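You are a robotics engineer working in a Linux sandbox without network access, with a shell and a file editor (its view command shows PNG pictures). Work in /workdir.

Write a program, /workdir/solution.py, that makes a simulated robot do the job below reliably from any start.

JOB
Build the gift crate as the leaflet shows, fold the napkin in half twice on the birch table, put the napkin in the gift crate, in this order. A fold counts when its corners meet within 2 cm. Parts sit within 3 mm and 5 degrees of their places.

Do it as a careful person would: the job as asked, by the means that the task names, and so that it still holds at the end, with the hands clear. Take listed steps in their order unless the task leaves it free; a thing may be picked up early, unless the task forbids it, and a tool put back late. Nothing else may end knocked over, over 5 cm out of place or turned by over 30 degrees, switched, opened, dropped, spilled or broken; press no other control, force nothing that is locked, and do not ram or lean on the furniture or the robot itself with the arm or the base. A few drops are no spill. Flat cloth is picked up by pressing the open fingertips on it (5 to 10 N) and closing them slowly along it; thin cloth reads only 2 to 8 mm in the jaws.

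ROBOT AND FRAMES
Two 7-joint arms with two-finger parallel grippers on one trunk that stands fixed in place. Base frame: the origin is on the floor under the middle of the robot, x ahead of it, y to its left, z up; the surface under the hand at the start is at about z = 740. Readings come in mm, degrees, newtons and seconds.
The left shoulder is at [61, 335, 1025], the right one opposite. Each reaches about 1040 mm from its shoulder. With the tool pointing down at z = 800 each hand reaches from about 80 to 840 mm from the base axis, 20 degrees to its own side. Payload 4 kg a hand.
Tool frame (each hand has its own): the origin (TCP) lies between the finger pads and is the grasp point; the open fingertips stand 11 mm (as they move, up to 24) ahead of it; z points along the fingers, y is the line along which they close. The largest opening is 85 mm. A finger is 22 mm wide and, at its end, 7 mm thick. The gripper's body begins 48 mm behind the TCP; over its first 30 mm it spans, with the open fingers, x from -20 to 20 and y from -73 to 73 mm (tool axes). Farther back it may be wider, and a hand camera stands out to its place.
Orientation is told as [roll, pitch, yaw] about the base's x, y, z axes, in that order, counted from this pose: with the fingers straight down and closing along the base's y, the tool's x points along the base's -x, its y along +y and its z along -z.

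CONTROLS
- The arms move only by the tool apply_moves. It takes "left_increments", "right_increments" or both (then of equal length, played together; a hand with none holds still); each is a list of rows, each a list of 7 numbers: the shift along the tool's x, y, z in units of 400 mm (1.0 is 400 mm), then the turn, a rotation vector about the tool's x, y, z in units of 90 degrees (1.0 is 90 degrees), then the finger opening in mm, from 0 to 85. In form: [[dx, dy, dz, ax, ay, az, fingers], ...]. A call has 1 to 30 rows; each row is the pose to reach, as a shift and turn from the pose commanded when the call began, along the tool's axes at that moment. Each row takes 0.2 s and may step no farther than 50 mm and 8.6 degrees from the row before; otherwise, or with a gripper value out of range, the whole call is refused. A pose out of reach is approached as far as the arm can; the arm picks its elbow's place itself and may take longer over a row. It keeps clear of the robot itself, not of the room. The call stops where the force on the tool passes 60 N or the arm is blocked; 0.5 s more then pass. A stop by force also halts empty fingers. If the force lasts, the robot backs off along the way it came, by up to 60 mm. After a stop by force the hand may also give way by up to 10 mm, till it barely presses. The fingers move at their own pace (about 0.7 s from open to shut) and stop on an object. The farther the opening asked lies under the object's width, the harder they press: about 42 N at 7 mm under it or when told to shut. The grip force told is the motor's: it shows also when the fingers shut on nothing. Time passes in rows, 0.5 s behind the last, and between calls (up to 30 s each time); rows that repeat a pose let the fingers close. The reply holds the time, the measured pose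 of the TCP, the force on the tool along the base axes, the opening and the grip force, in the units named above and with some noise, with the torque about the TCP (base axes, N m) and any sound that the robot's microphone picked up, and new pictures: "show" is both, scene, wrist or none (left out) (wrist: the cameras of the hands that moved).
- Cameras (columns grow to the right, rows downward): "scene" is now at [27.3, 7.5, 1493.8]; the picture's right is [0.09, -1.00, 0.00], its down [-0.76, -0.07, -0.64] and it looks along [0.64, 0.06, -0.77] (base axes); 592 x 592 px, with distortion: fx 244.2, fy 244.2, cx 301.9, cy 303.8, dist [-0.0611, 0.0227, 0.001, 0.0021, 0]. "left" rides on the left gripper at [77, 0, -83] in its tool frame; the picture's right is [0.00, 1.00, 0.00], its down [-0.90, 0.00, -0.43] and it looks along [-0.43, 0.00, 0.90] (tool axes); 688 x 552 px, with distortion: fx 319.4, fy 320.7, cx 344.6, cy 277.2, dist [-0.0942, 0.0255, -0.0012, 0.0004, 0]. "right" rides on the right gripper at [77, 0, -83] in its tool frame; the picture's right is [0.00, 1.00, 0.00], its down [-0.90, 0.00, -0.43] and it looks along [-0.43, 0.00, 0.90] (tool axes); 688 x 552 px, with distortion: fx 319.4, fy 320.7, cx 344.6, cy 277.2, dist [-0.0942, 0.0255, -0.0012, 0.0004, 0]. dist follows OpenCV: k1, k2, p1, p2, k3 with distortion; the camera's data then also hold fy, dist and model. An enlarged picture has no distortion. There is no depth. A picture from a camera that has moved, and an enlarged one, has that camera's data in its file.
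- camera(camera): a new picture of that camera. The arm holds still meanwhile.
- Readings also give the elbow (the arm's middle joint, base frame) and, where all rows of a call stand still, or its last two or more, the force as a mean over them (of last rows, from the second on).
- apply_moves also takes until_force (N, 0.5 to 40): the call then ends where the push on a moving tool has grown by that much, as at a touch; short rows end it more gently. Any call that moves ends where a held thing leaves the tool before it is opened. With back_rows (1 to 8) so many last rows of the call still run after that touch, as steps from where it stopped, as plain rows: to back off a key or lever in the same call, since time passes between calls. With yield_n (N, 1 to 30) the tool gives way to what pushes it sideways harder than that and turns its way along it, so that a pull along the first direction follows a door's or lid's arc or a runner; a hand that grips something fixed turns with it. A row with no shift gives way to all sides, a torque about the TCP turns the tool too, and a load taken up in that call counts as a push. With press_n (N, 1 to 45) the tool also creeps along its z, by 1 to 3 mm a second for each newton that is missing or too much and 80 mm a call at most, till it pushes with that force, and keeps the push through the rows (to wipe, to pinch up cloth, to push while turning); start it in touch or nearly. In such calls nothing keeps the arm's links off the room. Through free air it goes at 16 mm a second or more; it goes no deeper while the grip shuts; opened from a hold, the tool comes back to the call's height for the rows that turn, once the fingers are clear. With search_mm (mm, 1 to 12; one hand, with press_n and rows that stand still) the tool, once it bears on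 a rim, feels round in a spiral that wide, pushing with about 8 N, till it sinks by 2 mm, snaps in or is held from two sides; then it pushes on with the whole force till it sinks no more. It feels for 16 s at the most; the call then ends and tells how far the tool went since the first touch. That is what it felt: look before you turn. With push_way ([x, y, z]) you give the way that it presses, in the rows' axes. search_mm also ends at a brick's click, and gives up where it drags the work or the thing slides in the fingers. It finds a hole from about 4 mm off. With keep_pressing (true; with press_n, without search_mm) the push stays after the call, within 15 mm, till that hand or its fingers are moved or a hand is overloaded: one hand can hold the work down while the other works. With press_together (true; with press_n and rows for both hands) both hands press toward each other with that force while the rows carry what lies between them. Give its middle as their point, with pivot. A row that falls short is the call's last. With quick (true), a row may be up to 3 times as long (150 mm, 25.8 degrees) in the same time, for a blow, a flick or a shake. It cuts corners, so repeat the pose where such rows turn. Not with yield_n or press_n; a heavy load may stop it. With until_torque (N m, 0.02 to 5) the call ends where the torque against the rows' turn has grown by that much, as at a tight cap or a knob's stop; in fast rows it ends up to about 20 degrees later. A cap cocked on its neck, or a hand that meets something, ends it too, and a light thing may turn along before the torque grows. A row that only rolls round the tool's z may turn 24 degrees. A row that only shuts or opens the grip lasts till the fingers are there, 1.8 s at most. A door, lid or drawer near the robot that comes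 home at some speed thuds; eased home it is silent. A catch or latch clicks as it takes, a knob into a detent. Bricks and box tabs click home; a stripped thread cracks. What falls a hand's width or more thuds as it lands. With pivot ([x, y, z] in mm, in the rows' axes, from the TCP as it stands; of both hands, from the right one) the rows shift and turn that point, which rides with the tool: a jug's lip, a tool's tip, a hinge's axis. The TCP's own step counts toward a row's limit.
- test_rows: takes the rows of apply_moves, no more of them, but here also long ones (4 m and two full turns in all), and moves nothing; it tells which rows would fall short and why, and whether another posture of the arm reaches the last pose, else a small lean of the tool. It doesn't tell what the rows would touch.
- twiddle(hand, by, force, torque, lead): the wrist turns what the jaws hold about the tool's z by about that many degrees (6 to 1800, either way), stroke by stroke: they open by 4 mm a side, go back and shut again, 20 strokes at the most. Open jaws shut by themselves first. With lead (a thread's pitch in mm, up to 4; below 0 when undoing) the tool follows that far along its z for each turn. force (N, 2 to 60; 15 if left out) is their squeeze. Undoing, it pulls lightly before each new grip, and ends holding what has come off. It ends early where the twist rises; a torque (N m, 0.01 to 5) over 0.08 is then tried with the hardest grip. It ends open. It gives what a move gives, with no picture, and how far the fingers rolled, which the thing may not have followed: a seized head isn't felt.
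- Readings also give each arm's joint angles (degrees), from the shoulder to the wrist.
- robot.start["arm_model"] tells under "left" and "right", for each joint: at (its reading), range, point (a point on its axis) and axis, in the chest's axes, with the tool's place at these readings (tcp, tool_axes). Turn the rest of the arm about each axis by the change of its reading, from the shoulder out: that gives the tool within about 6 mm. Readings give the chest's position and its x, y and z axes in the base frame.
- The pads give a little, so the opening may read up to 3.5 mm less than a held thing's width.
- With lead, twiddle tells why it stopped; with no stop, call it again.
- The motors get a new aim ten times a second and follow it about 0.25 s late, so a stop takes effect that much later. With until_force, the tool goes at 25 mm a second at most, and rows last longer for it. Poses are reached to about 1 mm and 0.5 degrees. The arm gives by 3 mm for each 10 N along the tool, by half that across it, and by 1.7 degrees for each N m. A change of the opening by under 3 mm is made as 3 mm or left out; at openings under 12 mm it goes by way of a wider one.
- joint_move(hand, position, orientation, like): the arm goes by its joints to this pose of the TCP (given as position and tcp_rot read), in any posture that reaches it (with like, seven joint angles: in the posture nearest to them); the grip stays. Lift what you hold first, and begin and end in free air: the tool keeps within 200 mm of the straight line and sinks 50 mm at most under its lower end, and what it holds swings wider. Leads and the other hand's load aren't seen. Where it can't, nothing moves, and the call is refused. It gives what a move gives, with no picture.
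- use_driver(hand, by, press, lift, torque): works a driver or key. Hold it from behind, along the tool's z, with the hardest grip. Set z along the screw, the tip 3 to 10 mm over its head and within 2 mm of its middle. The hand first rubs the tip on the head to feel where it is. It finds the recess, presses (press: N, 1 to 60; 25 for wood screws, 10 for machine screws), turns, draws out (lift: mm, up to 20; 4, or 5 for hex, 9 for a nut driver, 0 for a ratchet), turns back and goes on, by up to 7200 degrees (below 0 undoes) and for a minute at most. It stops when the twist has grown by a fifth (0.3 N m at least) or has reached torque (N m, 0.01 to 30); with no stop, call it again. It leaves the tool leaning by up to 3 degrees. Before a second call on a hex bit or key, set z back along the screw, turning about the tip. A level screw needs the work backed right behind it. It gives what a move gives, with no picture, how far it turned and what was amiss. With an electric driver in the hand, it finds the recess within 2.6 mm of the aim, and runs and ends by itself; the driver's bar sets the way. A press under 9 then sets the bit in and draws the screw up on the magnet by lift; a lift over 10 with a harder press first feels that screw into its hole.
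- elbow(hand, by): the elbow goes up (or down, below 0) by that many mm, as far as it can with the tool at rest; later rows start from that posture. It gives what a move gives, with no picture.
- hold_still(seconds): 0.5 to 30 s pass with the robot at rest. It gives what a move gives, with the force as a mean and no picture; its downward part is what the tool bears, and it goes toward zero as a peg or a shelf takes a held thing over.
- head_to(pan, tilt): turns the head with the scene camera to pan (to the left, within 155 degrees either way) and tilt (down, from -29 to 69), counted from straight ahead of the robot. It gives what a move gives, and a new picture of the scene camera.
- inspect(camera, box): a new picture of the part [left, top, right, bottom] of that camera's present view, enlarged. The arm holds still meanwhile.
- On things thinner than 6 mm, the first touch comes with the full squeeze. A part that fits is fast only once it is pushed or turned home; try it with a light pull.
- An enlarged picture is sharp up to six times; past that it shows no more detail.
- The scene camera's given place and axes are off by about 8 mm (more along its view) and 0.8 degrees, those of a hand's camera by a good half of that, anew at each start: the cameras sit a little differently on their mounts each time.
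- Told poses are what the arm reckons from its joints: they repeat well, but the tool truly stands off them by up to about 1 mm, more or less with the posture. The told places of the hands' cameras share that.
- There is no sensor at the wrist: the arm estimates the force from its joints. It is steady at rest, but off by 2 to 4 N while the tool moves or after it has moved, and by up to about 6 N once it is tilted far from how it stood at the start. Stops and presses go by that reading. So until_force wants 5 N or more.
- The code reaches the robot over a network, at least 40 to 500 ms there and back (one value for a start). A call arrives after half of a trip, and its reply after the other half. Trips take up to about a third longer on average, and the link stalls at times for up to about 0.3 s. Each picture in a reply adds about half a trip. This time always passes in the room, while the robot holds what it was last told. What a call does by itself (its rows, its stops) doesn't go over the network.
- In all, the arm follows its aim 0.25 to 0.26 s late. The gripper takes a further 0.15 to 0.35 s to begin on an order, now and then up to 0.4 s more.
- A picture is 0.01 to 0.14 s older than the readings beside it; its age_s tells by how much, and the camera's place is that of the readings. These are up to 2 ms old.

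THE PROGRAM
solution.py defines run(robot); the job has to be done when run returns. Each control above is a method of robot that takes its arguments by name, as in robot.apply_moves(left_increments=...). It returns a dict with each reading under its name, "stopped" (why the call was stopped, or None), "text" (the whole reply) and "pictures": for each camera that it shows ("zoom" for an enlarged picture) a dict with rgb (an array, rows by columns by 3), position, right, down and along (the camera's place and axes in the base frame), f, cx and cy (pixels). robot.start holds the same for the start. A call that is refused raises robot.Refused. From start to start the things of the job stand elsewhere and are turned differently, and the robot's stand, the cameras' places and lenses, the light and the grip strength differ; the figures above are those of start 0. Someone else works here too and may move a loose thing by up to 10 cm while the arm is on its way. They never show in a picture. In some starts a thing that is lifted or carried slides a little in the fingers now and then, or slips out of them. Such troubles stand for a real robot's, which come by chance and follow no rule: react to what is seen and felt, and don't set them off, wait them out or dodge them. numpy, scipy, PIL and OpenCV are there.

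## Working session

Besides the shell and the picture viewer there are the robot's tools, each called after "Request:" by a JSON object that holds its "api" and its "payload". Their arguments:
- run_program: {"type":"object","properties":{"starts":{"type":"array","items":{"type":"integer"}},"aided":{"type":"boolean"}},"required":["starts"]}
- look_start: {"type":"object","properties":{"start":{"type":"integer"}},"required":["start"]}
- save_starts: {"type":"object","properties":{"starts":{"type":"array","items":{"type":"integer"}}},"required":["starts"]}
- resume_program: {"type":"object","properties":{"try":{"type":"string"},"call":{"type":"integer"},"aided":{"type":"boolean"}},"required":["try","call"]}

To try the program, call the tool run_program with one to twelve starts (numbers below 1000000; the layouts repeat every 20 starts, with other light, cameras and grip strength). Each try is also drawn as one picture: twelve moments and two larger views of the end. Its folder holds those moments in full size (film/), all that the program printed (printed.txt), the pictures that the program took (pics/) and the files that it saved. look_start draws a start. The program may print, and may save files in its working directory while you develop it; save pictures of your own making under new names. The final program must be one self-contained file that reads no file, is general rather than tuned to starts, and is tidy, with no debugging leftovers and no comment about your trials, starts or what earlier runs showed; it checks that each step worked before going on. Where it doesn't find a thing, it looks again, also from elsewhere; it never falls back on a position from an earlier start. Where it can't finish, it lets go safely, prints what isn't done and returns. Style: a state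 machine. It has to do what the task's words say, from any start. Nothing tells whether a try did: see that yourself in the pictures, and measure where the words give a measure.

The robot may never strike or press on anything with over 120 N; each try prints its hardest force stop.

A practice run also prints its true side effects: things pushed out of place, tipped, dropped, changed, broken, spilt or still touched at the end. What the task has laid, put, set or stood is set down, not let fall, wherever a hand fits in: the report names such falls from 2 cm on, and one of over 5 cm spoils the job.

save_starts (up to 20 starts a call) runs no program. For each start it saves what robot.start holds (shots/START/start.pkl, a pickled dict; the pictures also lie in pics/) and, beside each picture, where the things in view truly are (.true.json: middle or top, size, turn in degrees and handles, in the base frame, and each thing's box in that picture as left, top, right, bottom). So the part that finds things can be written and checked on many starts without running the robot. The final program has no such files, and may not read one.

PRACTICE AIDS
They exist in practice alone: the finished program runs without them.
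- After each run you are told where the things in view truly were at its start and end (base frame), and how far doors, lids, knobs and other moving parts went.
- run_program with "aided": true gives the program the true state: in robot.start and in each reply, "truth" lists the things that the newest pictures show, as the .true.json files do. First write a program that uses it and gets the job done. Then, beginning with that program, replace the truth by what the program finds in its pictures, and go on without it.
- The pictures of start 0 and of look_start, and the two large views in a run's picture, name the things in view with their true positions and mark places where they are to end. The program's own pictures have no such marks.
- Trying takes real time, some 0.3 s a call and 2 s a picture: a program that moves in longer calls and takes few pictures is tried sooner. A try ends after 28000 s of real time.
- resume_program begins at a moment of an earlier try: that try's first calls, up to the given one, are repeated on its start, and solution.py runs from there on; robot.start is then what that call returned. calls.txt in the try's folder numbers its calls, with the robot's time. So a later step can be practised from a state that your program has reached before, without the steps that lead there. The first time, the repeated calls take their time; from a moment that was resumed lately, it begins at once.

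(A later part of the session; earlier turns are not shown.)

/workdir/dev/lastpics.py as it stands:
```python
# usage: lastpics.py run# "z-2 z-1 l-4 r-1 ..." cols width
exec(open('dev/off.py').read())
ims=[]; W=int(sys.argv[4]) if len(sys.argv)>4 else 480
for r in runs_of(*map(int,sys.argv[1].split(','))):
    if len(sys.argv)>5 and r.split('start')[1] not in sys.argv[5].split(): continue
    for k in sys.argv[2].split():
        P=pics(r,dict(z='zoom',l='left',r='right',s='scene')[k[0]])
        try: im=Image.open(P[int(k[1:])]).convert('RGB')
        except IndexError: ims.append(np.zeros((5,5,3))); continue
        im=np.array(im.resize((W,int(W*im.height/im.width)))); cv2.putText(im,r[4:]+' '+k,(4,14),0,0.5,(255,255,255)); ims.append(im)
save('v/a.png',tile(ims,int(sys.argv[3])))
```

Request:
{"api": "run_program", "payload": {"starts": [316,317,318,319,320,321,322,323,332,333,335,336], "aided": true}}

```text
start 316: the program ran to its end; ended at 907 s after 535 calls; force stops 0; side effects: none; picture: runs/138_start316/film.png
truly, at the start (base frame, mm): gift crate middle [396.0, -196.0, 770.0], turned -86.0 degrees; purple slat middle [248.0, -468.0, 752.0], turned -90.0 degrees; purple slat middle [284.0, -470.0, 752.0], turned -90.0 degrees; orange slat middle [461.0, -468.0, 752.0], turned -90.0 degrees; orange slat middle [497.0, -470.0, 752.0], turned -90.0 degrees; purple slat middle [319.0, -472.0, 752.0], turned -90.0 degrees; purple slat middle [355.0, -468.0, 752.0], turned -90.0 degrees; orange slat middle [532.0, -472.0, 752.0], turned -90.0 degrees; orange slat middle [643.0, -469.0, 749.0], turned 128.0 degrees; purple slat middle [390.0, -470.0, 752.0], turned -90.0 degrees; purple slat middle [426.0, -472.0, 752.0],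 turned -90.0 degrees; napkin middle [638.0, 325.0, 759.0], its own corners [[566.0, 421.0, 745.0], [554.0, 240.0, 756.0], [708.0, 225.0, 745.0], [725.0, 406.0, 745.0]], 30% lying open; birch table top [498.0, -50.0, 740.0], turned -90.0 degrees; gift crate top [396.0, -196.0, 751.0], turned -86.0 degrees; slat board middle [408.0, -470.0, 744.0], turned -90.0 degrees; crate leaflet middle [657.0, -97.0, 873.0], turned -94.0 degrees
truly, at the end (base frame, mm): gift crate middle [396.0, -196.0, 770.0], turned -86.0 degrees; purple slat middle [293.0, -204.0, 791.0], turned -86.0 degrees; purple slat middle [500.0, -188.0, 791.0], turned 94.0 degrees; orange slat middle [388.0, -92.0, 764.0], turned -176.0 degrees; orange slat middle [404.0, -299.0, 764.0], turned -176.0 degrees; purple slat middle [293.0, -204.0, 773.0], turned -86.0 degrees; purple slat middle [500.0, -188.0, 773.0], turned -86.0 degrees; orange slat middle [388.0, -92.0, 782.0], turned -176.0 degrees; orange slat middle [405.0, -299.0, 782.0], turned 4.0 degrees; purple slat middle [293.0, -204.0, 755.0], turned -86.0 degrees; purple slat middle [500.0, -188.0, 755.0], turned -86.0 degrees; napkin middle [408.0, -184.0, 758.0], its own corners [[466.0, -97.0, 752.0], [473.0, -101.0, 753.0], [459.0, -106.0, 757.0], [456.0, -99.0, 751.0]], 23% lying open; birch table top [498.0, -50.0, 740.0], turned -90.0 degrees; gift crate top [396.0, -196.0, 751.0], turned -86.0 degrees; crate leaflet middle [657.0, -97.0, 873.0], turned -94.0 degrees; slat board middle [408.0, -470.0, 744.0], turned -90.0 degrees
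The crate is built and the folded napkin lies in it.

start 317: the program ran to its end; ended at 895 s after 493 calls; force stops 0; side effects: none; picture: runs/138_start317/film.png
truly, at the start (base frame, mm): gift crate middle [406.0, -103.0, 770.0], turned -93.0 degrees; purple slat middle [252.0, -412.0, 752.0], turned -90.0 degrees; purple slat middle [287.0, -414.0, 752.0], turned -90.0 degrees; orange slat middle [465.0, -413.0, 752.0], turned -90.0 degrees; orange slat middle [500.0, -415.0, 752.0], turned -90.0 degrees; purple slat middle [323.0, -416.0, 752.0], turned -90.0 degrees; purple slat middle [358.0, -412.0, 752.0], turned -90.0 degrees; orange slat middle [536.0, -417.0, 752.0], turned -90.0 degrees; orange slat middle [571.0, -413.0, 752.0], turned -90.0 degrees; purple slat middle [394.0, -414.0, 752.0], turned -90.0 degrees; purple slat middle [429.0, -417.0, 752.0], turned -90.0 degrees; napkin middle [630.0, 402.0, 759.0], its own corners [[590.0, 515.0, 745.0], [524.0, 346.0, 756.0], [666.0, 286.0, 745.0], [737.0, 453.0, 745.0]], 30% lying open; birch table top [498.0, 0.0, 740.0], turned -90.0 degrees; gift crate top [406.0, -103.0, 751.0], turned -93.0 degrees; crate leaflet middle [646.0, -44.0, 873.0], turned -89.0 degrees; slat board middle [412.0, -414.0, 744.0], turned -90.0 degrees
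truly, at the end (base frame, mm): gift crate middle [407.0, -103.0, 770.0], turned -94.0 degrees; purple slat middle [303.0, -95.0, 791.0], turned 86.0 degrees; purple slat middle [510.0, -110.0, 791.0], turned 86.0 degrees; orange slat middle [414.0, 1.0, 764.0], turned 176.0 degrees; orange slat middle [401.0, -206.0, 764.0], turned 176.0 degrees; purple slat middle [303.0, -96.0, 773.0], turned -94.0 degrees; purple slat middle [511.0, -109.0, 773.0], turned -94.0 degrees; orange slat middle [414.0, 1.0, 782.0], turned 176.0 degrees; orange slat middle [400.0, -207.0, 782.0], turned 176.0 degrees; purple slat middle [510.0, -109.0, 755.0], turned -94.0 degrees; purple slat middle [303.0, -95.0, 755.0], turned -93.0 degrees; napkin middle [410.0, -90.0, 757.0], its own corners [[481.0, -13.0, 755.0], [495.0, -24.0, 753.0], [489.0, -27.0, 755.0], [477.0, -15.0, 753.0]], 26% lying open; birch table top [498.0, 0.0, 740.0], turned -90.0 degrees; gift crate top [407.0, -103.0, 751.0], turned -94.0 degrees; crate leaflet middle [646.0, -44.0, 873.0], turned -89.0 degrees; slat board middle [412.0, -414.0, 744.0], turned -90.0 degrees
The crate is built and the folded napkin lies in it.

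start 318: the program ran to its end; ended at 1245 s after 659 calls; force stops 0; side effects: none; picture: runs/138_start318/film.png
truly, at the start (base frame, mm): gift crate middle [508.0, -194.0, 770.0], turned -94.0 degrees; purple slat middle [347.0, -391.0, 752.0], turned 92.0 degrees; purple slat middle [384.0, -470.0, 752.0], turned -90.0 degrees; orange slat middle [561.0, -468.0, 752.0], turned -90.0 degrees; orange slat middle [597.0, -470.0, 752.0], turned -90.0 degrees; purple slat middle [419.0, -472.0, 752.0], turned -90.0 degrees; purple slat middle [455.0, -468.0, 752.0], turned -90.0 degrees; orange slat middle [632.0, -472.0, 752.0], turned -90.0 degrees; orange slat middle [668.0, -468.0, 752.0], turned -90.0 degrees; purple slat middle [490.0, -470.0, 752.0], turned -90.0 degrees; purple slat middle [526.0, -472.0, 752.0], turned -90.0 degrees; napkin middle [756.0, 280.0, 759.0], its own corners [[660.0, 352.0, 745.0], [700.0, 174.0, 756.0], [851.0, 204.0, 745.0], [817.0, 382.0, 745.0]], 30% lying open; birch table top [598.0, -50.0, 740.0], turned -90.0 degrees; gift crate top [508.0, -194.0, 751.0], turned -94.0 degrees; slat board middle [508.0, -470.0, 744.0], turned -90.0 degrees; crate leaflet middle [766.0, -102.0, 873.0], turned -94.0 degrees
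truly, at the end (base frame, mm): gift crate middle [509.0, -193.0, 770.0], turned -94.0 degrees; purple slat middle [406.0, -185.0, 791.0], turned 86.0 degrees; purple slat middle [613.0, -202.0, 791.0], turned -95.0 degrees; orange slat middle [501.0, -297.0, 764.0], turned 175.0 degrees; purple slat middle [405.0, -186.0, 773.0], turned -94.0 degrees; purple slat middle [613.0, -202.0, 773.0], turned -95.0 degrees; orange slat middle [517.0, -89.0, 782.0], turned 175.0 degrees; orange slat middle [500.0, -297.0, 782.0], turned 176.0 degrees; purple slat middle [613.0, -202.0, 755.0], turned -95.0 degrees; purple slat middle [406.0, -185.0, 755.0], turned -94.0 degrees; napkin middle [383.0, 259.0, 729.0], its own corners [[308.0, 402.0, 648.0], [298.0, 127.0, 646.0], [524.0, 101.0, 741.0], [521.0, 421.0, 741.0]], 74% lying open; birch table top [598.0, -50.0, 740.0], turned -90.0 degrees; gift crate top [509.0, -193.0, 751.0], turned -94.0 degrees; slat board middle [508.0, -470.0, 744.0], turned -90.0 degrees
Not finished: spread_near keeps failing; 10 of 10 slats are in place.

start 319: the program ran to its end; ended at 938 s after 552 calls; force stops 0; side effects: none; picture: runs/138_start319/film.png
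truly, at the start (base frame, mm): gift crate middle [451.0, -59.0, 770.0], turned -77.0 degrees; purple slat middle [298.0, -368.0, 752.0], turned -90.0 degrees; purple slat middle [334.0, -370.0, 752.0], turned -90.0 degrees; orange slat middle [511.0, -368.0, 752.0], turned -90.0 degrees; orange slat middle [547.0, -370.0, 752.0], turned -90.0 degrees; purple slat middle [369.0, -372.0, 752.0], turned -90.0 degrees; purple slat middle [405.0, -368.0, 752.0], turned -90.0 degrees; orange slat middle [739.0, -351.0, 744.0], turned 67.0 degrees; orange slat middle [602.0, -467.0, 752.0], turned 78.0 degrees; purple slat middle [440.0, -370.0, 752.0], turned -90.0 degrees; purple slat middle [476.0, -372.0, 752.0], turned -90.0 degrees; napkin middle [723.0, 342.0, 759.0], its own corners [[662.0, 445.0, 745.0], [630.0, 266.0, 756.0], [782.0, 235.0, 745.0], [818.0, 413.0, 745.0]], 30% lying open; birch table top [548.0, 50.0, 740.0], turned -90.0 degrees; gift crate top [451.0, -59.0, 751.0], turned -77.0 degrees; slat board middle [458.0, -370.0, 744.0], turned -90.0 degrees; crate leaflet middle [713.0, -3.0, 873.0], turned -87.0 degrees
truly, at the end (base frame, mm): gift crate middle [451.0, -59.0, 770.0], turned -77.0 degrees; purple slat middle [350.0, -84.0, 791.0], turned -77.0 degrees; purple slat middle [552.0, -35.0, 791.0], turned -77.0 degrees; orange slat middle [427.0, 42.0, 764.0], turned -167.0 degrees; orange slat middle [475.0, -160.0, 764.0], turned -167.0 degrees; purple slat middle [552.0, -36.0, 773.0], turned -77.0 degrees; purple slat middle [350.0, -84.0, 773.0], turned -76.0 degrees; orange slat middle [475.0, -161.0, 782.0], turned 13.0 degrees; orange slat middle [427.0, 42.0, 782.0], turned 13.0 degrees; purple slat middle [350.0, -83.0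, 755.0], turned -77.0 degrees; purple slat middle [552.0, -35.0, 755.0], turned -77.0 degrees; napkin middle [458.0, -47.0, 759.0], its own corners [[495.0, 43.0, 753.0], [509.0, 45.0, 752.0], [503.0, 42.0, 755.0], [495.0, 42.0, 752.0]], 23% lying open; birch table top [548.0, 50.0, 740.0], turned -90.0 degrees; gift crate top [451.0, -59.0, 751.0], turned -77.0 degrees; crate leaflet middle [713.0, -3.0, 873.0], turned -87.0 degrees; slat board middle [458.0, -370.0, 744.0], turned -90.0 degrees
The crate is built and the folded napkin lies in it.

start 320: the program ran to its end; ended at 885 s after 503 calls; force stops 0; side effects: none; picture: runs/138_start320/film.png
truly, at the start (base frame, mm): gift crate middle [453.0, -53.0, 770.0], turned -102.0 degrees; purple slat middle [298.0, -368.0, 752.0], turned -90.0 degrees; purple slat middle [334.0, -370.0, 752.0], turned -90.0 degrees; orange slat middle [511.0, -368.0, 752.0], turned -90.0 degrees; orange slat middle [547.0, -370.0, 752.0], turned -90.0 degrees; purple slat middle [369.0, -372.0, 752.0], turned -90.0 degrees; purple slat middle [405.0, -368.0, 752.0], turned -90.0 degrees; orange slat middle [582.0, -372.0, 752.0], turned -90.0 degrees; orange slat middle [780.0, -375.0, 744.0], turned -71.0 degrees; purple slat middle [440.0, -370.0, 752.0], turned -90.0 degrees; purple slat middle [476.0, -372.0, 752.0], turned -90.0 degrees; napkin middle [671.0, 378.0, 759.0], its own corners [[612.0, 483.0, 745.0], [576.0, 305.0, 756.0], [726.0, 270.0, 745.0], [768.0, 447.0, 745.0]], 30% lying open; birch table top [548.0, 50.0, 740.0], turned -90.0 degrees; gift crate top [453.0, -53.0, 751.0], turned -102.0 degrees; crate leaflet middle [725.0, 7.0, 873.0], turned -91.0 degrees; slat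 board middle [458.0, -370.0, 744.0], turned -90.0 degrees
truly, at the end (base frame, mm): gift crate middle [454.0, -53.0, 770.0], turned -101.0 degrees; purple slat middle [353.0, -33.0, 791.0], turned 79.0 degrees; purple slat middle [557.0, -73.0, 791.0], turned -101.0 degrees; orange slat middle [474.0, 49.0, 764.0], turned 169.0 degrees; orange slat middle [434.0, -155.0, 764.0], turned 169.0 degrees; purple slat middle [556.0, -73.0, 773.0], turned -102.0 degrees; purple slat middle [353.0, -33.0, 773.0], turned -101.0 degrees; orange slat middle [475.0, 49.0, 782.0], turned 169.0 degrees; orange slat middle [434.0, -155.0, 782.0], turned 169.0 degrees; purple slat middle [556.0, -73.0, 755.0], turned -101.0 degrees; purple slat middle [352.0, -33.0, 755.0], turned -102.0 degrees; napkin middle [465.0, -40.0, 758.0], its own corners [[545.0, 22.0, 752.0], [555.0, 18.0, 754.0], [545.0, 19.0, 758.0], [533.0, 29.0, 752.0]], 23% lying open; birch table top [548.0, 50.0, 740.0], turned -90.0 degrees; gift crate top [454.0, -53.0, 751.0], turned -101.0 degrees; crate leaflet middle [725.0, 7.0, 873.0], turned -91.0 degrees; slat board middle [458.0, -370.0, 744.0], turned -90.0 degrees
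The crate is built and the folded napkin lies in it.

start 321: the program ran to its end; ended at 806 s after 501 calls; force stops 0; side effects: none; picture: runs/138_start321/film.png
truly, at the start (base frame, mm): gift crate middle [400.0, -20.0, 770.0], turned -73.0 degrees; purple slat middle [218.0, -189.0, 744.0], turned -89.0 degrees; purple slat middle [284.0, -320.0, 752.0], turned -90.0 degrees; orange slat middle [461.0, -318.0, 752.0], turned -90.0 degrees; orange slat middle [497.0, -320.0, 752.0], turned -90.0 degrees; purple slat middle [319.0, -322.0, 752.0], turned -90.0 degrees; purple slat middle [355.0, -318.0, 752.0], turned -90.0 degrees; orange slat middle [636.0, -317.0, 744.0], turned -90.0 degrees; orange slat middle [568.0, -318.0, 752.0], turned -90.0 degrees; purple slat middle [390.0, -320.0, 752.0], turned -90.0 degrees; purple slat middle [426.0, -322.0, 752.0], turned -90.0 degrees; napkin middle [614.0, 462.0, 759.0], its own corners [[556.0, 567.0, 745.0], [519.0, 389.0, 756.0], [669.0, 353.0, 745.0], [712.0, 530.0, 745.0]], 30% lying open; birch table top [498.0, 100.0, 740.0], turned -90.0 degrees; gift crate top [400.0, -20.0, 751.0], turned -73.0 degrees; slat board middle [408.0, -320.0, 744.0], turned -90.0 degrees; crate leaflet middle [669.0, 36.0, 873.0], turned -91.0 degrees
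truly, at the end (base frame, mm): gift crate middle [400.0, -20.0, 770.0], turned -73.0 degrees; purple slat middle [499.0, 10.0, 791.0], turned 107.0 degrees; purple slat middle [301.0, -51.0, 791.0], turned 107.0 degrees; orange slat middle [369.0, 79.0, 764.0], turned -163.0 degrees; orange slat middle [430.0, -120.0, 764.0], turned -163.0 degrees; purple slat middle [300.0, -50.0, 773.0], turned -73.0 degrees; purple slat middle [500.0, 11.0, 773.0], turned -73.0 degrees; orange slat middle [431.0, -120.0, 782.0], turned -163.0 degrees; orange slat middle [370.0, 79.0, 782.0], turned -163.0 degrees; purple slat middle [499.0, 10.0, 755.0], turned -73.0 degrees; purple slat middle [301.0, -51.0, 755.0], turned -73.0 degrees; napkin middle [400.0, -7.0, 757.0], its own corners [[443.0, 92.0, 753.0], [451.0, 89.0, 754.0], [444.0, 87.0, 759.0], [440.0, 87.0, 752.0]], 25% lying open; gift crate top [400.0, -20.0, 751.0], turned -73.0 degrees; crate leaflet middle [669.0, 36.0, 873.0], turned -91.0 degrees; slat board middle [408.0, -320.0, 744.0], turned -90.0 degrees
The crate is built and the folded napkin lies in it.

start 322: the program ran to its end; ended at 1480 s after 884 calls; force stops 0; side effects: none; picture: runs/138_start322/film.png
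truly, at the start (base frame, mm): gift crate middle [412.0, -24.0, 770.0], turned -102.0 degrees; purple slat middle [248.0, -318.0, 752.0], turned -90.0 degrees; purple slat middle [284.0, -320.0, 752.0], turned -90.0 degrees; orange slat middle [461.0, -318.0, 752.0], turned -90.0 degrees; orange slat middle [673.0, -325.0, 744.0], turned 87.0 degrees; purple slat middle [319.0, -322.0, 752.0], turned -90.0 degrees; purple slat middle [355.0, -318.0, 752.0], turned -90.0 degrees; orange slat middle [532.0, -322.0, 752.0], turned -90.0 degrees; orange slat middle [568.0, -318.0, 752.0], turned -90.0 degrees; purple slat middle [390.0, -320.0, 752.0], turned -90.0 degrees; purple slat middle [426.0, -322.0, 752.0], turned -90.0 degrees; napkin middle [661.0, 436.0, 759.0], its own corners [[597.0, 538.0, 745.0], [570.0, 358.0, 756.0], [722.0, 331.0, 745.0], [754.0, 509.0, 745.0]], 30% lying open; birch table top [498.0, 100.0, 740.0], turned -90.0 degrees; gift crate top [412.0, -24.0, 751.0], turned -102.0 degrees; crate leaflet middle [676.0, 55.0, 873.0], turned -90.0 degrees; slat board middle [408.0, -320.0, 744.0], turned -90.0 degrees
truly, at the end (base frame, mm): gift crate middle [412.0, -25.0, 770.0], turned -102.0 degrees; purple slat middle [310.0, -4.0, 791.0], turned 78.0 degrees; purple slat middle [514.0, -45.0, 791.0], turned 78.0 degrees; orange slat middle [432.0, 78.0, 764.0], turned 169.0 degrees; orange slat middle [391.0, -127.0, 782.0], turned -12.0 degrees; purple slat middle [514.0, -45.0, 773.0], turned -101.0 degrees; purple slat middle [310.0, -4.0, 773.0], turned -102.0 degrees; orange slat middle [391.0, -127.0, 764.0], turned 168.0 degrees; orange slat middle [432.0, 77.0, 782.0], turned 168.0 degrees; purple slat middle [514.0,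 -45.0, 755.0], turned -102.0 degrees; purple slat middle [309.0, -4.0, 755.0], turned -102.0 degrees; napkin middle [452.0, 271.0, 744.0], its own corners [[432.0, 276.0, 741.0], [334.0, 340.0, 741.0], [350.0, 392.0, 741.0], [426.0, 256.0, 740.0]], 40% lying open; birch table top [498.0, 100.0, 740.0], turned -90.0 degrees; gift crate top [412.0, -25.0, 751.0], turned -102.0 degrees; slat board middle [408.0, -320.0, 744.0], turned -90.0 degrees; napkin tray middle [662.0, 435.0, 748.0], turned -98.0 degrees
Not finished: spread_near keeps failing; the crate is built and the napkin is folded twice.

start 323: the program ran to its end; ended at 787 s after 491 calls; force stops 0; side effects: none; picture: runs/138_start323/film.png
truly, at the start (base frame, mm): gift crate middle [391.0, -134.0, 770.0], turned -84.0 degrees; purple slat middle [248.0, -418.0, 752.0], turned -90.0 degrees; purple slat middle [284.0, -420.0, 752.0], turned -90.0 degrees; orange slat middle [461.0, -418.0, 752.0], turned -90.0 degrees; orange slat middle [497.0, -420.0, 752.0], turned -90.0 degrees; purple slat middle [319.0, -422.0, 752.0], turned -90.0 degrees; purple slat middle [355.0, -418.0, 752.0], turned -90.0 degrees; orange slat middle [532.0, -422.0, 752.0], turned -90.0 degrees; orange slat middle [685.0, -449.0, 744.0], turned -71.0 degrees; purple slat middle [390.0, -420.0, 752.0], turned -90.0 degrees; purple slat middle [426.0, -422.0, 752.0], turned -90.0 degrees; napkin middle [671.0, 365.0, 759.0], its own corners [[601.0, 463.0, 745.0], [585.0, 281.0, 756.0], [739.0, 264.0, 745.0], [760.0, 444.0, 745.0]], 30% lying open; birch table top [498.0, 0.0, 740.0], turned -90.0 degrees; gift crate top [391.0, -134.0, 751.0], turned -84.0 degrees; crate leaflet middle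 [649.0, -48.0, 873.0], turned -90.0 degrees; slat board middle [408.0, -420.0, 744.0], turned -90.0 degrees
truly, at the end (base frame, mm): gift crate middle [391.0, -133.0, 770.0], turned -84.0 degrees; purple slat middle [288.0, -143.0, 791.0], turned 96.0 degrees; purple slat middle [495.0, -123.0, 791.0], turned 96.0 degrees; orange slat middle [380.0, -30.0, 764.0], turned -174.0 degrees; orange slat middle [402.0, -236.0, 764.0], turned -174.0 degrees; purple slat middle [495.0, -123.0, 773.0], turned -84.0 degrees; purple slat middle [288.0, -144.0, 773.0], turned -84.0 degrees; orange slat middle [380.0, -29.0, 782.0], turned -174.0 degrees; orange slat middle [401.0, -236.0, 782.0], turned -174.0 degrees; purple slat middle [288.0, -144.0, 755.0], turned -84.0 degrees; purple slat middle [495.0, -122.0, 755.0], turned -84.0 degrees; napkin middle [399.0, -117.0, 758.0], its own corners [[454.0, -35.0, 753.0], [463.0, -34.0, 754.0], [457.0, -33.0, 757.0], [449.0, -31.0, 752.0]], 23% lying open; birch table top [498.0, 0.0, 740.0], turned -90.0 degrees; gift crate top [391.0, -133.0, 751.0], turned -84.0 degrees; crate leaflet middle [649.0, -48.0, 873.0], turned -90.0 degrees; slat board middle [408.0, -420.0, 744.0], turned -90.0 degrees
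The crate is built and the folded napkin lies in it.

start 332: the program ran to its end; ended at 864 s after 477 calls; force stops 0; side effects: none; picture: runs/138_start332/film.png
truly, at the start (base frame, mm): gift crate middle [473.0, -202.0, 770.0], turned -87.0 degrees; purple slat middle [287.0, -407.0, 752.0], turned -96.0 degrees; purple slat middle [334.0, -470.0, 752.0], turned -90.0 degrees; orange slat middle [762.0, -470.0, 744.0], turned 105.0 degrees; orange slat middle [547.0, -470.0, 752.0], turned -90.0 degrees; purple slat middle [369.0, -472.0, 752.0], turned -90.0 degrees; purple slat middle [405.0, -468.0, 752.0], turned -90.0 degrees; orange slat middle [582.0, -472.0, 752.0], turned -90.0 degrees; orange slat middle [618.0, -468.0, 752.0], turned -90.0 degrees; purple slat middle [440.0, -470.0, 752.0], turned -90.0 degrees; purple slat middle [476.0, -472.0, 752.0], turned -90.0 degrees; napkin middle [661.0, 291.0, 759.0], its own corners [[573.0, 373.0, 745.0], [594.0, 192.0, 756.0], [748.0, 205.0, 745.0], [732.0, 386.0, 745.0]], 30% lying open; birch table top [548.0, -50.0, 740.0], turned -90.0 degrees; gift crate top [473.0, -202.0, 751.0], turned -87.0 degrees; slat board middle [458.0, -470.0, 744.0], turned -90.0 degrees; crate leaflet middle [723.0, -96.0, 873.0], turned -92.0 degrees
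truly, at the end (base frame, mm): gift crate middle [474.0, -204.0, 770.0], turned -87.0 degrees; purple slat middle [370.0, -209.0, 791.0], turned -87.0 degrees; purple slat middle [578.0, -197.0, 791.0], turned -87.0 degrees; orange slat middle [479.0, -307.0, 782.0], turned 3.0 degrees; orange slat middle [467.0, -100.0, 764.0], turned -177.0 degrees; purple slat middle [370.0, -209.0, 773.0], turned -87.0 degrees; purple slat middle [578.0, -197.0, 773.0], turned -87.0 degrees; orange slat middle [479.0, -308.0, 764.0], turned -177.0 degrees; orange slat middle [468.0, -100.0, 782.0], turned -177.0 degrees; purple slat middle [577.0, -198.0, 755.0], turned -87.0 degrees; purple slat middle [370.0, -210.0, 755.0], turned -87.0 degrees; napkin middle [473.0, -188.0, 755.0], its own corners [[546.0, -107.0, 753.0], [550.0, -108.0, 754.0], [541.0, -109.0, 758.0], [542.0, -109.0, 752.0]], 27% lying open; birch table top [548.0, -50.0, 740.0], turned -90.0 degrees; gift crate top [474.0, -204.0, 751.0], turned -87.0 degrees; crate leaflet middle [723.0, -96.0, 873.0], turned -92.0 degrees; slat board middle [458.0, -470.0, 744.0], turned -90.0 degrees
The crate is built and the folded napkin lies in it.

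start 333: the program ran to its end; ended at 1101 s after 627 calls; force stops 0; side effects: none; picture: runs/138_start333/film.png
truly, at the start (base frame, mm): gift crate middle [437.0, -53.0, 770.0], turned -92.0 degrees; purple slat middle [298.0, -445.0, 752.0], turned -91.0 degrees; purple slat middle [334.0, -370.0, 752.0], turned -90.0 degrees; orange slat middle [511.0, -368.0, 752.0], turned -90.0 degrees; orange slat middle [547.0, -370.0, 752.0], turned -90.0 degrees; purple slat middle [369.0, -372.0, 752.0], turned -90.0 degrees; purple slat middle [405.0, -368.0, 752.0], turned -90.0 degrees; orange slat middle [582.0, -372.0, 752.0], turned -90.0 degrees; orange slat middle [626.0, -350.0, 752.0], turned 93.0 degrees; purple slat middle [440.0, -370.0, 752.0], turned -90.0 degrees; purple slat middle [476.0, -372.0, 752.0], turned -90.0 degrees; napkin middle [700.0, 406.0, 759.0], its own corners [[664.0, 521.0, 745.0], [593.0, 354.0, 756.0], [733.0, 289.0, 745.0], [809.0, 453.0, 745.0]], 30% lying open; birch table top [548.0, 50.0, 740.0], turned -90.0 degrees; gift crate top [437.0, -53.0, 751.0], turned -92.0 degrees; crate leaflet middle [714.0, 4.0, 873.0], turned -93.0 degrees; slat board middle [458.0, -370.0, 744.0], turned -90.0 degrees
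truly, at the end (base frame, mm): gift crate middle [437.0, -53.0, 770.0], turned -92.0 degrees; purple slat middle [541.0, -56.0, 791.0], turned -92.0 degrees; purple slat middle [333.0, -50.0, 791.0], turned -92.0 degrees; orange slat middle [440.0, 51.0, 764.0], turned 178.0 degrees; orange slat middle [433.0, -157.0, 764.0], turned 178.0 degrees; purple slat middle [541.0, -57.0, 773.0], turned -92.0 degrees; purple slat middle [333.0, -50.0, 773.0], turned -92.0 degrees; orange slat middle [440.0, 51.0, 782.0], turned 178.0 degrees; orange slat middle [433.0, -157.0, 782.0], turned -2.0 degrees; purple slat middle [541.0, -57.0, 755.0], turned -92.0 degrees; purple slat middle [333.0, -50.0, 755.0], turned -92.0 degrees; napkin middle [442.0, -41.0, 756.0], its own corners [[511.0, 42.0, 753.0], [522.0, 33.0, 754.0], [512.0, 33.0, 755.0], [507.0, 39.0, 752.0]], 25% lying open; birch table top [548.0, 50.0, 740.0], turned -90.0 degrees; gift crate top [437.0, -53.0, 751.0], turned -92.0 degrees; crate leaflet middle [714.0, 4.0, 873.0], turned -93.0 degrees; slat board middle [458.0, -370.0, 744.0], turned -90.0 degrees
The crate is built and the folded napkin lies in it.

start 335: the program ran to its end; ended at 900 s after 464 calls; force stops 0; side effects: none; picture: runs/138_start335/film.png
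truly, at the start (base frame, mm): gift crate middle [433.0, -24.0, 770.0], turned -86.0 degrees; purple slat middle [302.0, -312.0, 752.0], turned -93.0 degrees; purple slat middle [337.0, -316.0, 752.0], turned -93.0 degrees; orange slat middle [515.0, -322.0, 752.0], turned -93.0 degrees; orange slat middle [550.0, -326.0, 752.0], turned -93.0 degrees; purple slat middle [373.0, -320.0, 752.0], turned -93.0 degrees; purple slat middle [408.0, -317.0, 752.0], turned -93.0 degrees; orange slat middle [585.0, -330.0, 752.0], turned -93.0 degrees; orange slat middle [655.0, -403.0, 749.0], turned -78.0 degrees; purple slat middle [444.0, -321.0, 752.0], turned -93.0 degrees; purple slat middle [479.0, -325.0, 752.0], turned -93.0 degrees; napkin middle [700.0, 444.0, 759.0], its own corners [[596.0, 504.0, 745.0], [657.0, 332.0, 756.0], [804.0, 380.0, 745.0], [748.0, 552.0, 745.0]], 30% lying open; birch table top [548.0, 100.0, 740.0], turned -90.0 degrees; gift crate top [433.0, -24.0, 751.0], turned -86.0 degrees; slat board middle [461.0, -322.0, 744.0], turned -93.0 degrees; crate leaflet middle [726.0, 45.0, 873.0], turned -90.0 degrees
truly, at the end (base frame, mm): gift crate middle [433.0, -24.0, 770.0], turned -87.0 degrees; purple slat middle [330.0, -30.0, 791.0], turned -87.0 degrees; purple slat middle [537.0, -18.0, 791.0], turned -87.0 degrees; orange slat middle [428.0, 80.0, 764.0], turned -177.0 degrees; orange slat middle [439.0, -127.0, 764.0], turned -177.0 degrees; purple slat middle [330.0, -29.0, 773.0], turned -87.0 degrees; purple slat middle [538.0, -18.0, 773.0], turned -87.0 degrees; orange slat middle [428.0, 80.0, 782.0], turned -177.0 degrees; orange slat middle [440.0, -128.0, 782.0], turned -177.0 degrees; purple slat middle [537.0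, -18.0, 755.0], turned -86.0 degrees; purple slat middle [330.0, -30.0, 755.0], turned -86.0 degrees; napkin middle [432.0, -10.0, 754.0], its own corners [[507.0, 71.0, 753.0], [511.0, 68.0, 754.0], [501.0, 67.0, 759.0], [502.0, 70.0, 752.0]], 27% lying open; birch table top [548.0, 100.0, 740.0], turned -90.0 degrees; gift crate top [433.0, -24.0, 751.0], turned -87.0 degrees; crate leaflet middle [726.0, 45.0, 873.0], turned -90.0 degrees; slat board middle [461.0, -322.0, 744.0], turned -93.0 degrees
The crate is built and the folded napkin lies in it.

start 336: the program ran to its end; ended at 1461 s after 794 calls; force stops 0; side effects: none; picture: runs/138_start336/film.png
truly, at the start (base frame, mm): gift crate middle [396.0, -196.0, 770.0], turned -86.0 degrees; purple slat middle [248.0, -468.0, 752.0], turned -90.0 degrees; purple slat middle [284.0, -470.0, 752.0], turned -90.0 degrees; orange slat middle [461.0, -468.0, 752.0], turned -90.0 degrees; orange slat middle [497.0, -470.0, 752.0], turned -90.0 degrees; purple slat middle [319.0, -472.0, 752.0], turned -90.0 degrees; purple slat middle [355.0, -468.0, 752.0], turned -90.0 degrees; orange slat middle [532.0, -472.0, 752.0], turned -90.0 degrees; orange slat middle [643.0, -469.0, 749.0], turned 128.0 degrees; purple slat middle [390.0, -470.0, 752.0], turned -90.0 degrees; purple slat middle [426.0, -472.0, 752.0], turned -90.0 degrees; napkin middle [638.0, 325.0, 759.0], its own corners [[566.0, 421.0, 745.0], [554.0, 240.0, 756.0], [708.0, 225.0, 745.0], [725.0, 406.0, 745.0]], 30% lying open; birch table top [498.0, -50.0, 740.0], turned -90.0 degrees; gift crate top [396.0, -196.0, 751.0], turned -86.0 degrees; slat board middle [408.0, -470.0, 744.0], turned -90.0 degrees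; crate leaflet middle [657.0, -97.0, 873.0], turned -94.0 degrees
truly, at the end (base frame, mm): gift crate middle [396.0, -195.0, 770.0], turned -86.0 degrees; purple slat middle [292.0, -203.0, 791.0], turned 94.0 degrees; purple slat middle [500.0, -188.0, 791.0], turned -86.0 degrees; orange slat middle [388.0, -91.0, 764.0], turned -176.0 degrees; orange slat middle [403.0, -298.0, 764.0], turned -176.0 degrees; purple slat middle [292.0, -202.0, 773.0], turned -85.0 degrees; purple slat middle [499.0, -187.0, 773.0], turned -86.0 degrees; orange slat middle [388.0, -91.0, 782.0], turned -176.0 degrees; orange slat middle [403.0, -299.0, 782.0], turned 4.0 degrees; purple slat middle [499.0, -187.0, 755.0], turned -86.0 degrees; purple slat middle [292.0, -203.0, 755.0], turned -86.0 degrees; napkin middle [477.0, 205.0, 745.0], its own corners [[505.0, 220.0, 741.0], [529.0, 395.0, 741.0], [316.0, 292.0, 741.0], [494.0, 172.0, 741.0]], 55% lying open; birch table top [498.0, -50.0, 740.0], turned -90.0 degrees; gift crate top [396.0, -195.0, 751.0], turned -86.0 degrees; slat board middle [408.0, -470.0, 744.0], turned -90.0 degrees; napkin tray middle [639.0, 324.0, 748.0], turned -93.0 degrees
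Not finished: spread_near keeps failing; the crate is built and the napkin is folded twice.
```

```bash
cd /workdir; for s in 318 322 336; do echo ==== $s; awk '/MARK built/{f=1} f' runs/138_start$s/log.txt | grep -v "^cam\|^hem\|^hands gap\|^MARK\|^still 0 0\|^pegs" | cut -c1-215 | head -$([ $s = 318 ] && echo 32 || echo 62) | tail -$([ $s = 318 ] && echo 32 || echo 34); done
```

```text
==== 318
cast [ 0.07 -0.1 ]
mount L [-0.56  5.84 -0.44  0.25 -0.11  0.22] 0.272189271942753
edges 194.0 536.4432963130059 256.44329631300593
- draw_out
tray [757.85 279.91 756.49] 13.5 0.7719011391912187 cloth [-22.78   2.27   6.  ] 4.280245039370161 14843.0
snatch 2.1
- spread_near
survey 48268 30 (6, 6) [411. 269. 742.] -9 215 228 T[[317, 409, 678], [294, 186, 640], [518, 158, 741], [550, 361, 741]] d03=246 d12=247 all=328
lead 18 0
dragged [array([228., 399., 737.]), array([228., 114., 720.])]
- spread_far
survey 47495 30 (5, 7) [401. 264. 742.] -8 201 243 T[[315, 414, 651], [296, 167, 616], [494, 142, 741], [524, 372, 741]] d03=231 d12=235 all=338
dragged [array([513., 398., 741.]), array([512., 116., 741.])]
- pinch_middle
survey 63188 44 (6, 8) [421. 258. 742.] -2 225 285 T[[310, 399, 653], [294, 153, 645], [520, 100, 741], [525, 419, 741]] d03=233 d12=251 all=376
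- spread_near
survey 63113 44 (6, 8) [421. 259. 742.] -2 224 284 T[[310, 399, 653], [294, 153, 645], [520, 100, 741], [525, 419, 741]] d03=233 d12=251 all=376
lead 15 0
dragged [array([228., 398., 741.]), array([228., 114., 724.])]
- spread_far
survey 57312 38 (5, 8) [406. 259. 742.] -1 207 290 T[[307, 404, 625], [303, 140, 620], [497, 104, 741], [499, 421, 741]] d03=225 d12=231 all=374
dragged [array([511., 398., 741.]), array([511., 116., 741.])]
- pinch_middle
survey 65446 45 (6, 8) [416. 254. 742.] 0 226 293 T[[309, 401, 649], [297, 128, 645], [522, 98, 741], [521, 419, 741]] d03=232 d12=246 all=382
- spread_near
survey 65343 45 (6, 8) [416. 254. 742.] 0 226 293 T[[309, 401, 649], [297, 128, 645], [522, 98, 741], [521, 419, 741]] d03=232 d12=246 all=382
lead 16 0
dragged [array([228., 399., 738.]), array([228., 114., 723.])]
- spread_far
survey 57709 38 (5, 8) [406. 256. 742.] -1 205 293 T[[309, 404, 625], [301, 134, 619], [496, 100, 741], [499, 420, 741]] d03=223 d12=233 all=375
dragged [array([512., 399., 741.]), array([512., 116., 741.])]
- pinch_middle
==== 322
plough undone T[[323, 481, 743], [320, 164, 741], [323, 160, 741], [324, 479, 742]] d03=2 d12=5 all=321
- pinch_half
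survey 46510 32 (4, 8) [399. 316. 744.] -1 157 307 T[[323, 481, 743], [320, 164, 741], [323, 160, 741], [324, 479, 742]] d03=2 d12=5 all=321
top length 68.40115337733555
top length 74.12565748426992
ends [array([394.18, 476.34, 743.55]), array([388.58, 163.38, 743.55])] recess 2.3
plough 9.9 [390.1 187.1 740.9] T[[323, 477, 743], [329, 161, 756], [332, 155, 741], [324, 475, 742]] d03=2 d12=16 all=322
plough undone T[[323, 477, 743], [321, 160, 741], [324, 156, 741], [324, 475, 742]] d03=2 d12=5 all=321
- pinch_half
survey 46436 32 (4, 8) [399. 312. 744.] -1 158 306 T[[323, 477, 743], [321, 160, 741], [324, 156, 741], [324, 475, 742]] d03=2 d12=5 all=321
top length 68.49890305347422
top length 74.5272294587007
ends [array([394.32, 472.66, 743.55]), array([389.37, 158.69, 743.55])] recess 2.6
plough 3.5 [390.6 184.  740.6] T[[323, 476, 743], [335, 156, 742], [336, 153, 741], [324, 474, 742]] d03=2 d12=3 all=323
- lay_quarter
over 2.9 T[[322, 477, 743], [347, 401, 748], [347, 403, 744], [324, 474, 742]] d03=4 d12=4 all=80
QUARTER T[[322, 477, 742], [321, 482, 743], [324, 472, 752], [324, 474, 741]] d03=4 d12=14 all=14
- smooth_quarter
survey 22429 12 (3, 4) [394. 400. 746.] 0 149 150 T[[322, 477, 742], [321, 482, 743], [324, 472, 752], [324, 474, 741]] d03=4 d12=14 all=14
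patted 1 T[[320, 476, 742], [318, 480, 743], [320, 471, 744], [322, 473, 741]] d03=4 d12=9 all=9
- slide_to_edge
survey 22314 8 (2, 4) [393. 400. 746.] 1 149 150 T[[320, 476, 742], [318, 480, 743], [320, 471, 744], [322, 473, 741]] d03=4 d12=9 all=9
slid [327. 658. 811.] T[[404, 710, 730], [408, 712, 730], [399, 713, 737], [401, 708, 730]] d03=4 d12=11 all=11
- take_by_faces
survey 20078 6 (2, 3) [326. 629. 745.] 0 151 136 T[[404, 710, 730], [408, 712, 730], [399, 713, 737], [401, 708, 730]] d03=4 d12=11 all=11
overhang 9.58776080543339
- slide_to_edge
survey 19922 8 (3, 3) [327. 633. 746.] 0 151 136 T[[404, 710, 730], [408, 712, 730], [399, 713, 737], [401, 708, 730]] d03=4 d12=11 all=11
slid [328. 659. 813.] T[[405, 702, 707], [409, 706, 706], [400, 717, 715], [401, 701, 706]] d03=4 d12=17 all=18
- take_by_faces
survey 16904 6 (2, 3) [326. 635. 745.] 0 150 115 T[[405, 702, 707], [409, 706, 706], [400, 717, 715], [401, 701, 706]] d03=4 d12=17 all=18
overhang 6.006334657524121
- slide_to_edge
survey 16599 6 (2, 3) [327. 636. 746.] 0 150 115 T[[405, 702, 707], [409, 706, 706], [400, 717, 715], [401, 701, 706]] d03=4 d12=17 all=18
==== 336
- lay_quarter
over 4.2 T[[323, 396, 742], [332, 323, 762], [340, 323, 754], [324, 388, 741]] d03=8 d12=11 all=76
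QUARTER T[[323, 396, 742], [323, 393, 750], [327, 384, 755], [324, 388, 741]] d03=8 d12=11 all=18
- smooth_quarter
survey 21394 8 (2, 4) [394. 309. 745.] -2 148 142 T[[323, 396, 742], [323, 393, 750], [327, 384, 755], [324, 388, 741]] d03=8 d12=11 all=18
patted 1 T[[332, 403, 742], [339, 403, 744], [338, 391, 747], [332, 395, 741]] d03=8 d12=12 all=14
- slide_to_edge
survey 21633 6 (2, 3) [398. 313. 745.] -5 147 151 T[[332, 403, 742], [339, 403, 744], [338, 391, 747], [332, 395, 741]] d03=8 d12=12 all=14
slid [328. 506. 812.] T[[409, 559, 726], [411, 556, 735], [398, 559, 743], [401, 558, 726]] d03=8 d12=16 all=20
- take_by_faces
survey 20833 6 (2, 3) [327. 482. 744.] -1 147 140 T[[409, 559, 726], [411, 556, 735], [398, 559, 743], [401, 558, 726]] d03=8 d12=16 all=20
overhang 16.342363132315768
- slide_to_edge
survey 20713 8 (2, 4) [327. 485. 745.] -1 146 142 T[[409, 559, 726], [411, 556, 735], [398, 559, 743], [401, 558, 726]] d03=8 d12=16 all=20
slid [329. 505. 813.] T[[410, 556, 715], [412, 561, 727], [398, 568, 741], [402, 556, 715]] d03=8 d12=21 all=31
- take_by_faces
survey 17519 6 (2, 3) [330. 479. 744.] -1 144 116 T[[410, 556, 715], [412, 561, 727], [398, 568, 741], [402, 556, 715]] d03=8 d12=21 all=31
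overhang 0.021278370755680953
- slide_to_edge
survey 17705 6 (2, 3) [332. 482. 745.] -1 142 129 T[[410, 556, 715], [412, 561, 727], [398, 568, 741], [402, 556, 715]] d03=8 d12=21 all=31
slid [329. 505. 814.] T[[404, 544, 699], [407, 560, 707], [383, 583, 729], [397, 544, 699]] d03=7 d12=40 all=53
- take_by_faces
survey 16018 6 (2, 3) [326. 487. 744.] 1 142 113 T[[404, 544, 699], [407, 560, 707], [383, 583, 729], [397, 544, 699]] d03=7 d12=40 all=53
overhang 10.237415951967137
- slide_to_edge
survey 15943 6 (2, 3) [326. 487. 745.] 2 142 113 T[[404, 544, 699], [407, 560, 707], [383, 583, 729], [397, 544, 699]] d03=7 d12=40 all=53
- take_stock
survey 15314 0 (0, 1) [325. 484. 742.] 0 140 110 T[[404, 544, 699], [407, 560, 707], [383, 583, 729], [397, 544, 699]] d03=7 d12=40 all=53
- spread_near
survey 15362 0 (0, 1) [326. 484. 742.] 2 138 111 T[[404, 544, 699], [407, 560, 707], [383, 583, 729], [397, 544, 699]] d03=7 d12=40 all=53
lead 20 0
dragged [array([238., 395., 744.]), array([238., 108., 740.])]
- spread_far
survey 22539 8 (2, 4) [294. 404. 742.] 33 146 153 T[[324, 515, 741], [327, 511, 743], [314, 501, 748], [316, 511, 741]] d03=9 d12=17 all=19
```

```bash
cd /workdir; for p in runs/138_*; do echo ${p:14} $(grep "^edges" $p/log.txt | awk '{printf "%d %d",$2,$3}') pinch $(grep "^pinch \[" $p/log.txt | cut -d']' -f1 | cut -c8- | tr '\n' ';') pl $(grep "^plough [0-9]" $p/log.txt | cut -d' ' -f2) $(grep "^QUARTER\|^patted\|^slid\|^faces\|^hang\|^down\|^IN\|^END" $p/log.txt | sed -E 's/^([a-zA-Z]+).* all=([0-9]+).*/\1 \2/' | cut -c1-12 | head -9) oh $(grep ^overhang $p/log.txt | cut -c10-13| head -2) INT $(grep -c INTERR $p/log.txt); done; cat dev/uv.py | head -30; rm -f v/a.png; python3 dev/lastpics.py 138 "l-1" 4 480
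```

```text
316 203 534 pinch 2.1, 2.1; pl 8.7 2.5 4.8 down [ 424.3 down [ 388.6 down [ 459.7 down [ 495.2 down [ 353.3 down [ 439.6 down [ 317.7 down [ 530.6 down [ 631.0 oh 23.0 INT 0
317 203 585 pinch 2.3, 2.1; pl 2.7 down [ 392.8 down [ 428.2 down [ 463.9 down [ 499.4 down [ 357.1 down [ 322.0 down [ 534.7 down [ 570.2 down [ 286.2 oh 22.6 INT 0
318 194 536 pinch pl down [ 490.6 down [ 526.0 down [ 561.3 down [ 597.1 down [ 455.3 down [ 419.6 down [ 632.7 down [ 668.2 down [ 384.4 oh INT 0
319 254 635 pinch 2.0, 2.3; pl 9.8 9.8 9.8 4.7 down [ 476.0 down [ 440.4 down [ 511.5 down [ 546.9 down [ 369.3 down [ 405.0 down [ 606.0 down [ 746.3 down [ 334.0 oh 22.9 INT 0
320 253 633 pinch 1.8, 2.4; pl 8.4 2.8 down [ 441.5 down [ 477.2 down [ 512.6 down [ 548.0 down [ 370.5 down [ 406.1 down [ 583.5 down [ 771.1 down [ 335. oh 25.0 INT 0
321 203 684 pinch 2.9, 2.5; pl 4.0 down [ 389.0 down [ 424.4 down [ 459.8 down [ 495.4 down [ 353.5 down [ 318.0 down [ 566.5 down [ 634.7 down [ 215.1 oh 25.2 INT 0
322 203 685 pinch 2.0, 2.0; pl 10.3 9.9 3.5 down [ 390.6 down [ 426.2 down [ 461.5 down [ 533.2 down [ 454.0 down [ 319.7 down [ 355.5 down [ 568.2 down [ 674.3 oh 9.58 6.00 INT 0
323 204 586 pinch 2.4, 2.4; pl 3.5 down [ 425.1 down [ 389.4 down [ 460.6 down [ 496.1 down [ 318.6 down [ 354.1 down [ 531.6 down [ 678.1 down [ 283.4 oh 22.8 INT 0
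332 255 535 pinch 2.0, 2.0; pl 3.5 down [ 441.1 down [ 476.6 down [ 547.6 down [ 583.1 down [ 405.8 down [ 370.2 down [ 618.5 down [ 757.3 down [ 334.7 oh 21.6 INT 0
333 253 635 pinch 2.0, 2.0; pl 8.4 8.0 2.4 2.8 down [ 439.8 INTERRUPTED down [ 438.1 INTERRUPTED down [514.98 down [ 475.3 down [ 510.9 down [ 546.2 down [ 368.9 oh 23.3 INT 3
335 254 682 pinch 2.0, 2.0; pl 2.9 down [ 444.8 down [ 480.1 INTERRUPTED down [442.65 down [ 515.6 down [ 551.2 down [ 409.3 down [ 373.6 down [ 586.3 oh 18.2 INT 1
336 204 532 pinch 2.3, 1.9; pl 4.6 down [ 391.2 down [ 426.6 down [ 462.0 down [ 497.6 down [ 355.5 down [ 320.0 down [ 533.1 down [ 633.2 down [ 284.5 oh 16.3 0.02 INT 0
# usage: uv.py run# ; corners relative to c3 as (u out, v hem, z)
exec(open('dev/off.py').read())
import ast
for r in runs_of(*map(int,sys.argv[1].split(','))):
    if not os.path.exists(f'runs/{r}/log.txt'): continue
    out=[]; n=0
    for l in open(f'runs/{r}/log.txt'):
        key=l.split()[0] if l.strip() else ''
        if key=='VAR': out.append(l.strip().replace("'","")); continue
        if key in('TROUBLE','INTERRUPTED','int'): out.append('\n   '+l.strip()[:110]); continue
        m=re.search(r'T(\[\[.*?\]\])',l)
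        if not m or key not in ('plough','patted','IN','END','dressed')+tuple(sys.argv[2:]): continue
        C=np.array(ast.literal_eval(m.group(1)),float); al=max(dist(a,b) for a in C for b in C)
        lab=key[:3]+(' '+l.split()[1] if key=='plough' else '')
        if al>250:
            d=[C[0]-C[3],C[1]-C[2]]; out.append(f"\n   {lab} half "+' '.join(f'{x[0]:.0f},{x[1]:.0f},{x[2]:.0f}' for x in d)); continue
        yaw=tcrate(run_start(r)).yaw if C[:,2].min()>750.5 and C[:,1].mean()<150 else 0
        yaw=nearest_turn(yaw,0,90) if yaw else 0
        D=(C-C[3])@turn(UP,yaw); out.append(f"\n   {lab} "+' | '.join(f'{x[1]:.0f},{-x[0]:.0f},{x[2]:.0f}' for x in D[:3])+f'  ={al:.0f}')
    print(r[4:],''.join(out).replace('-0,','0,'))
```

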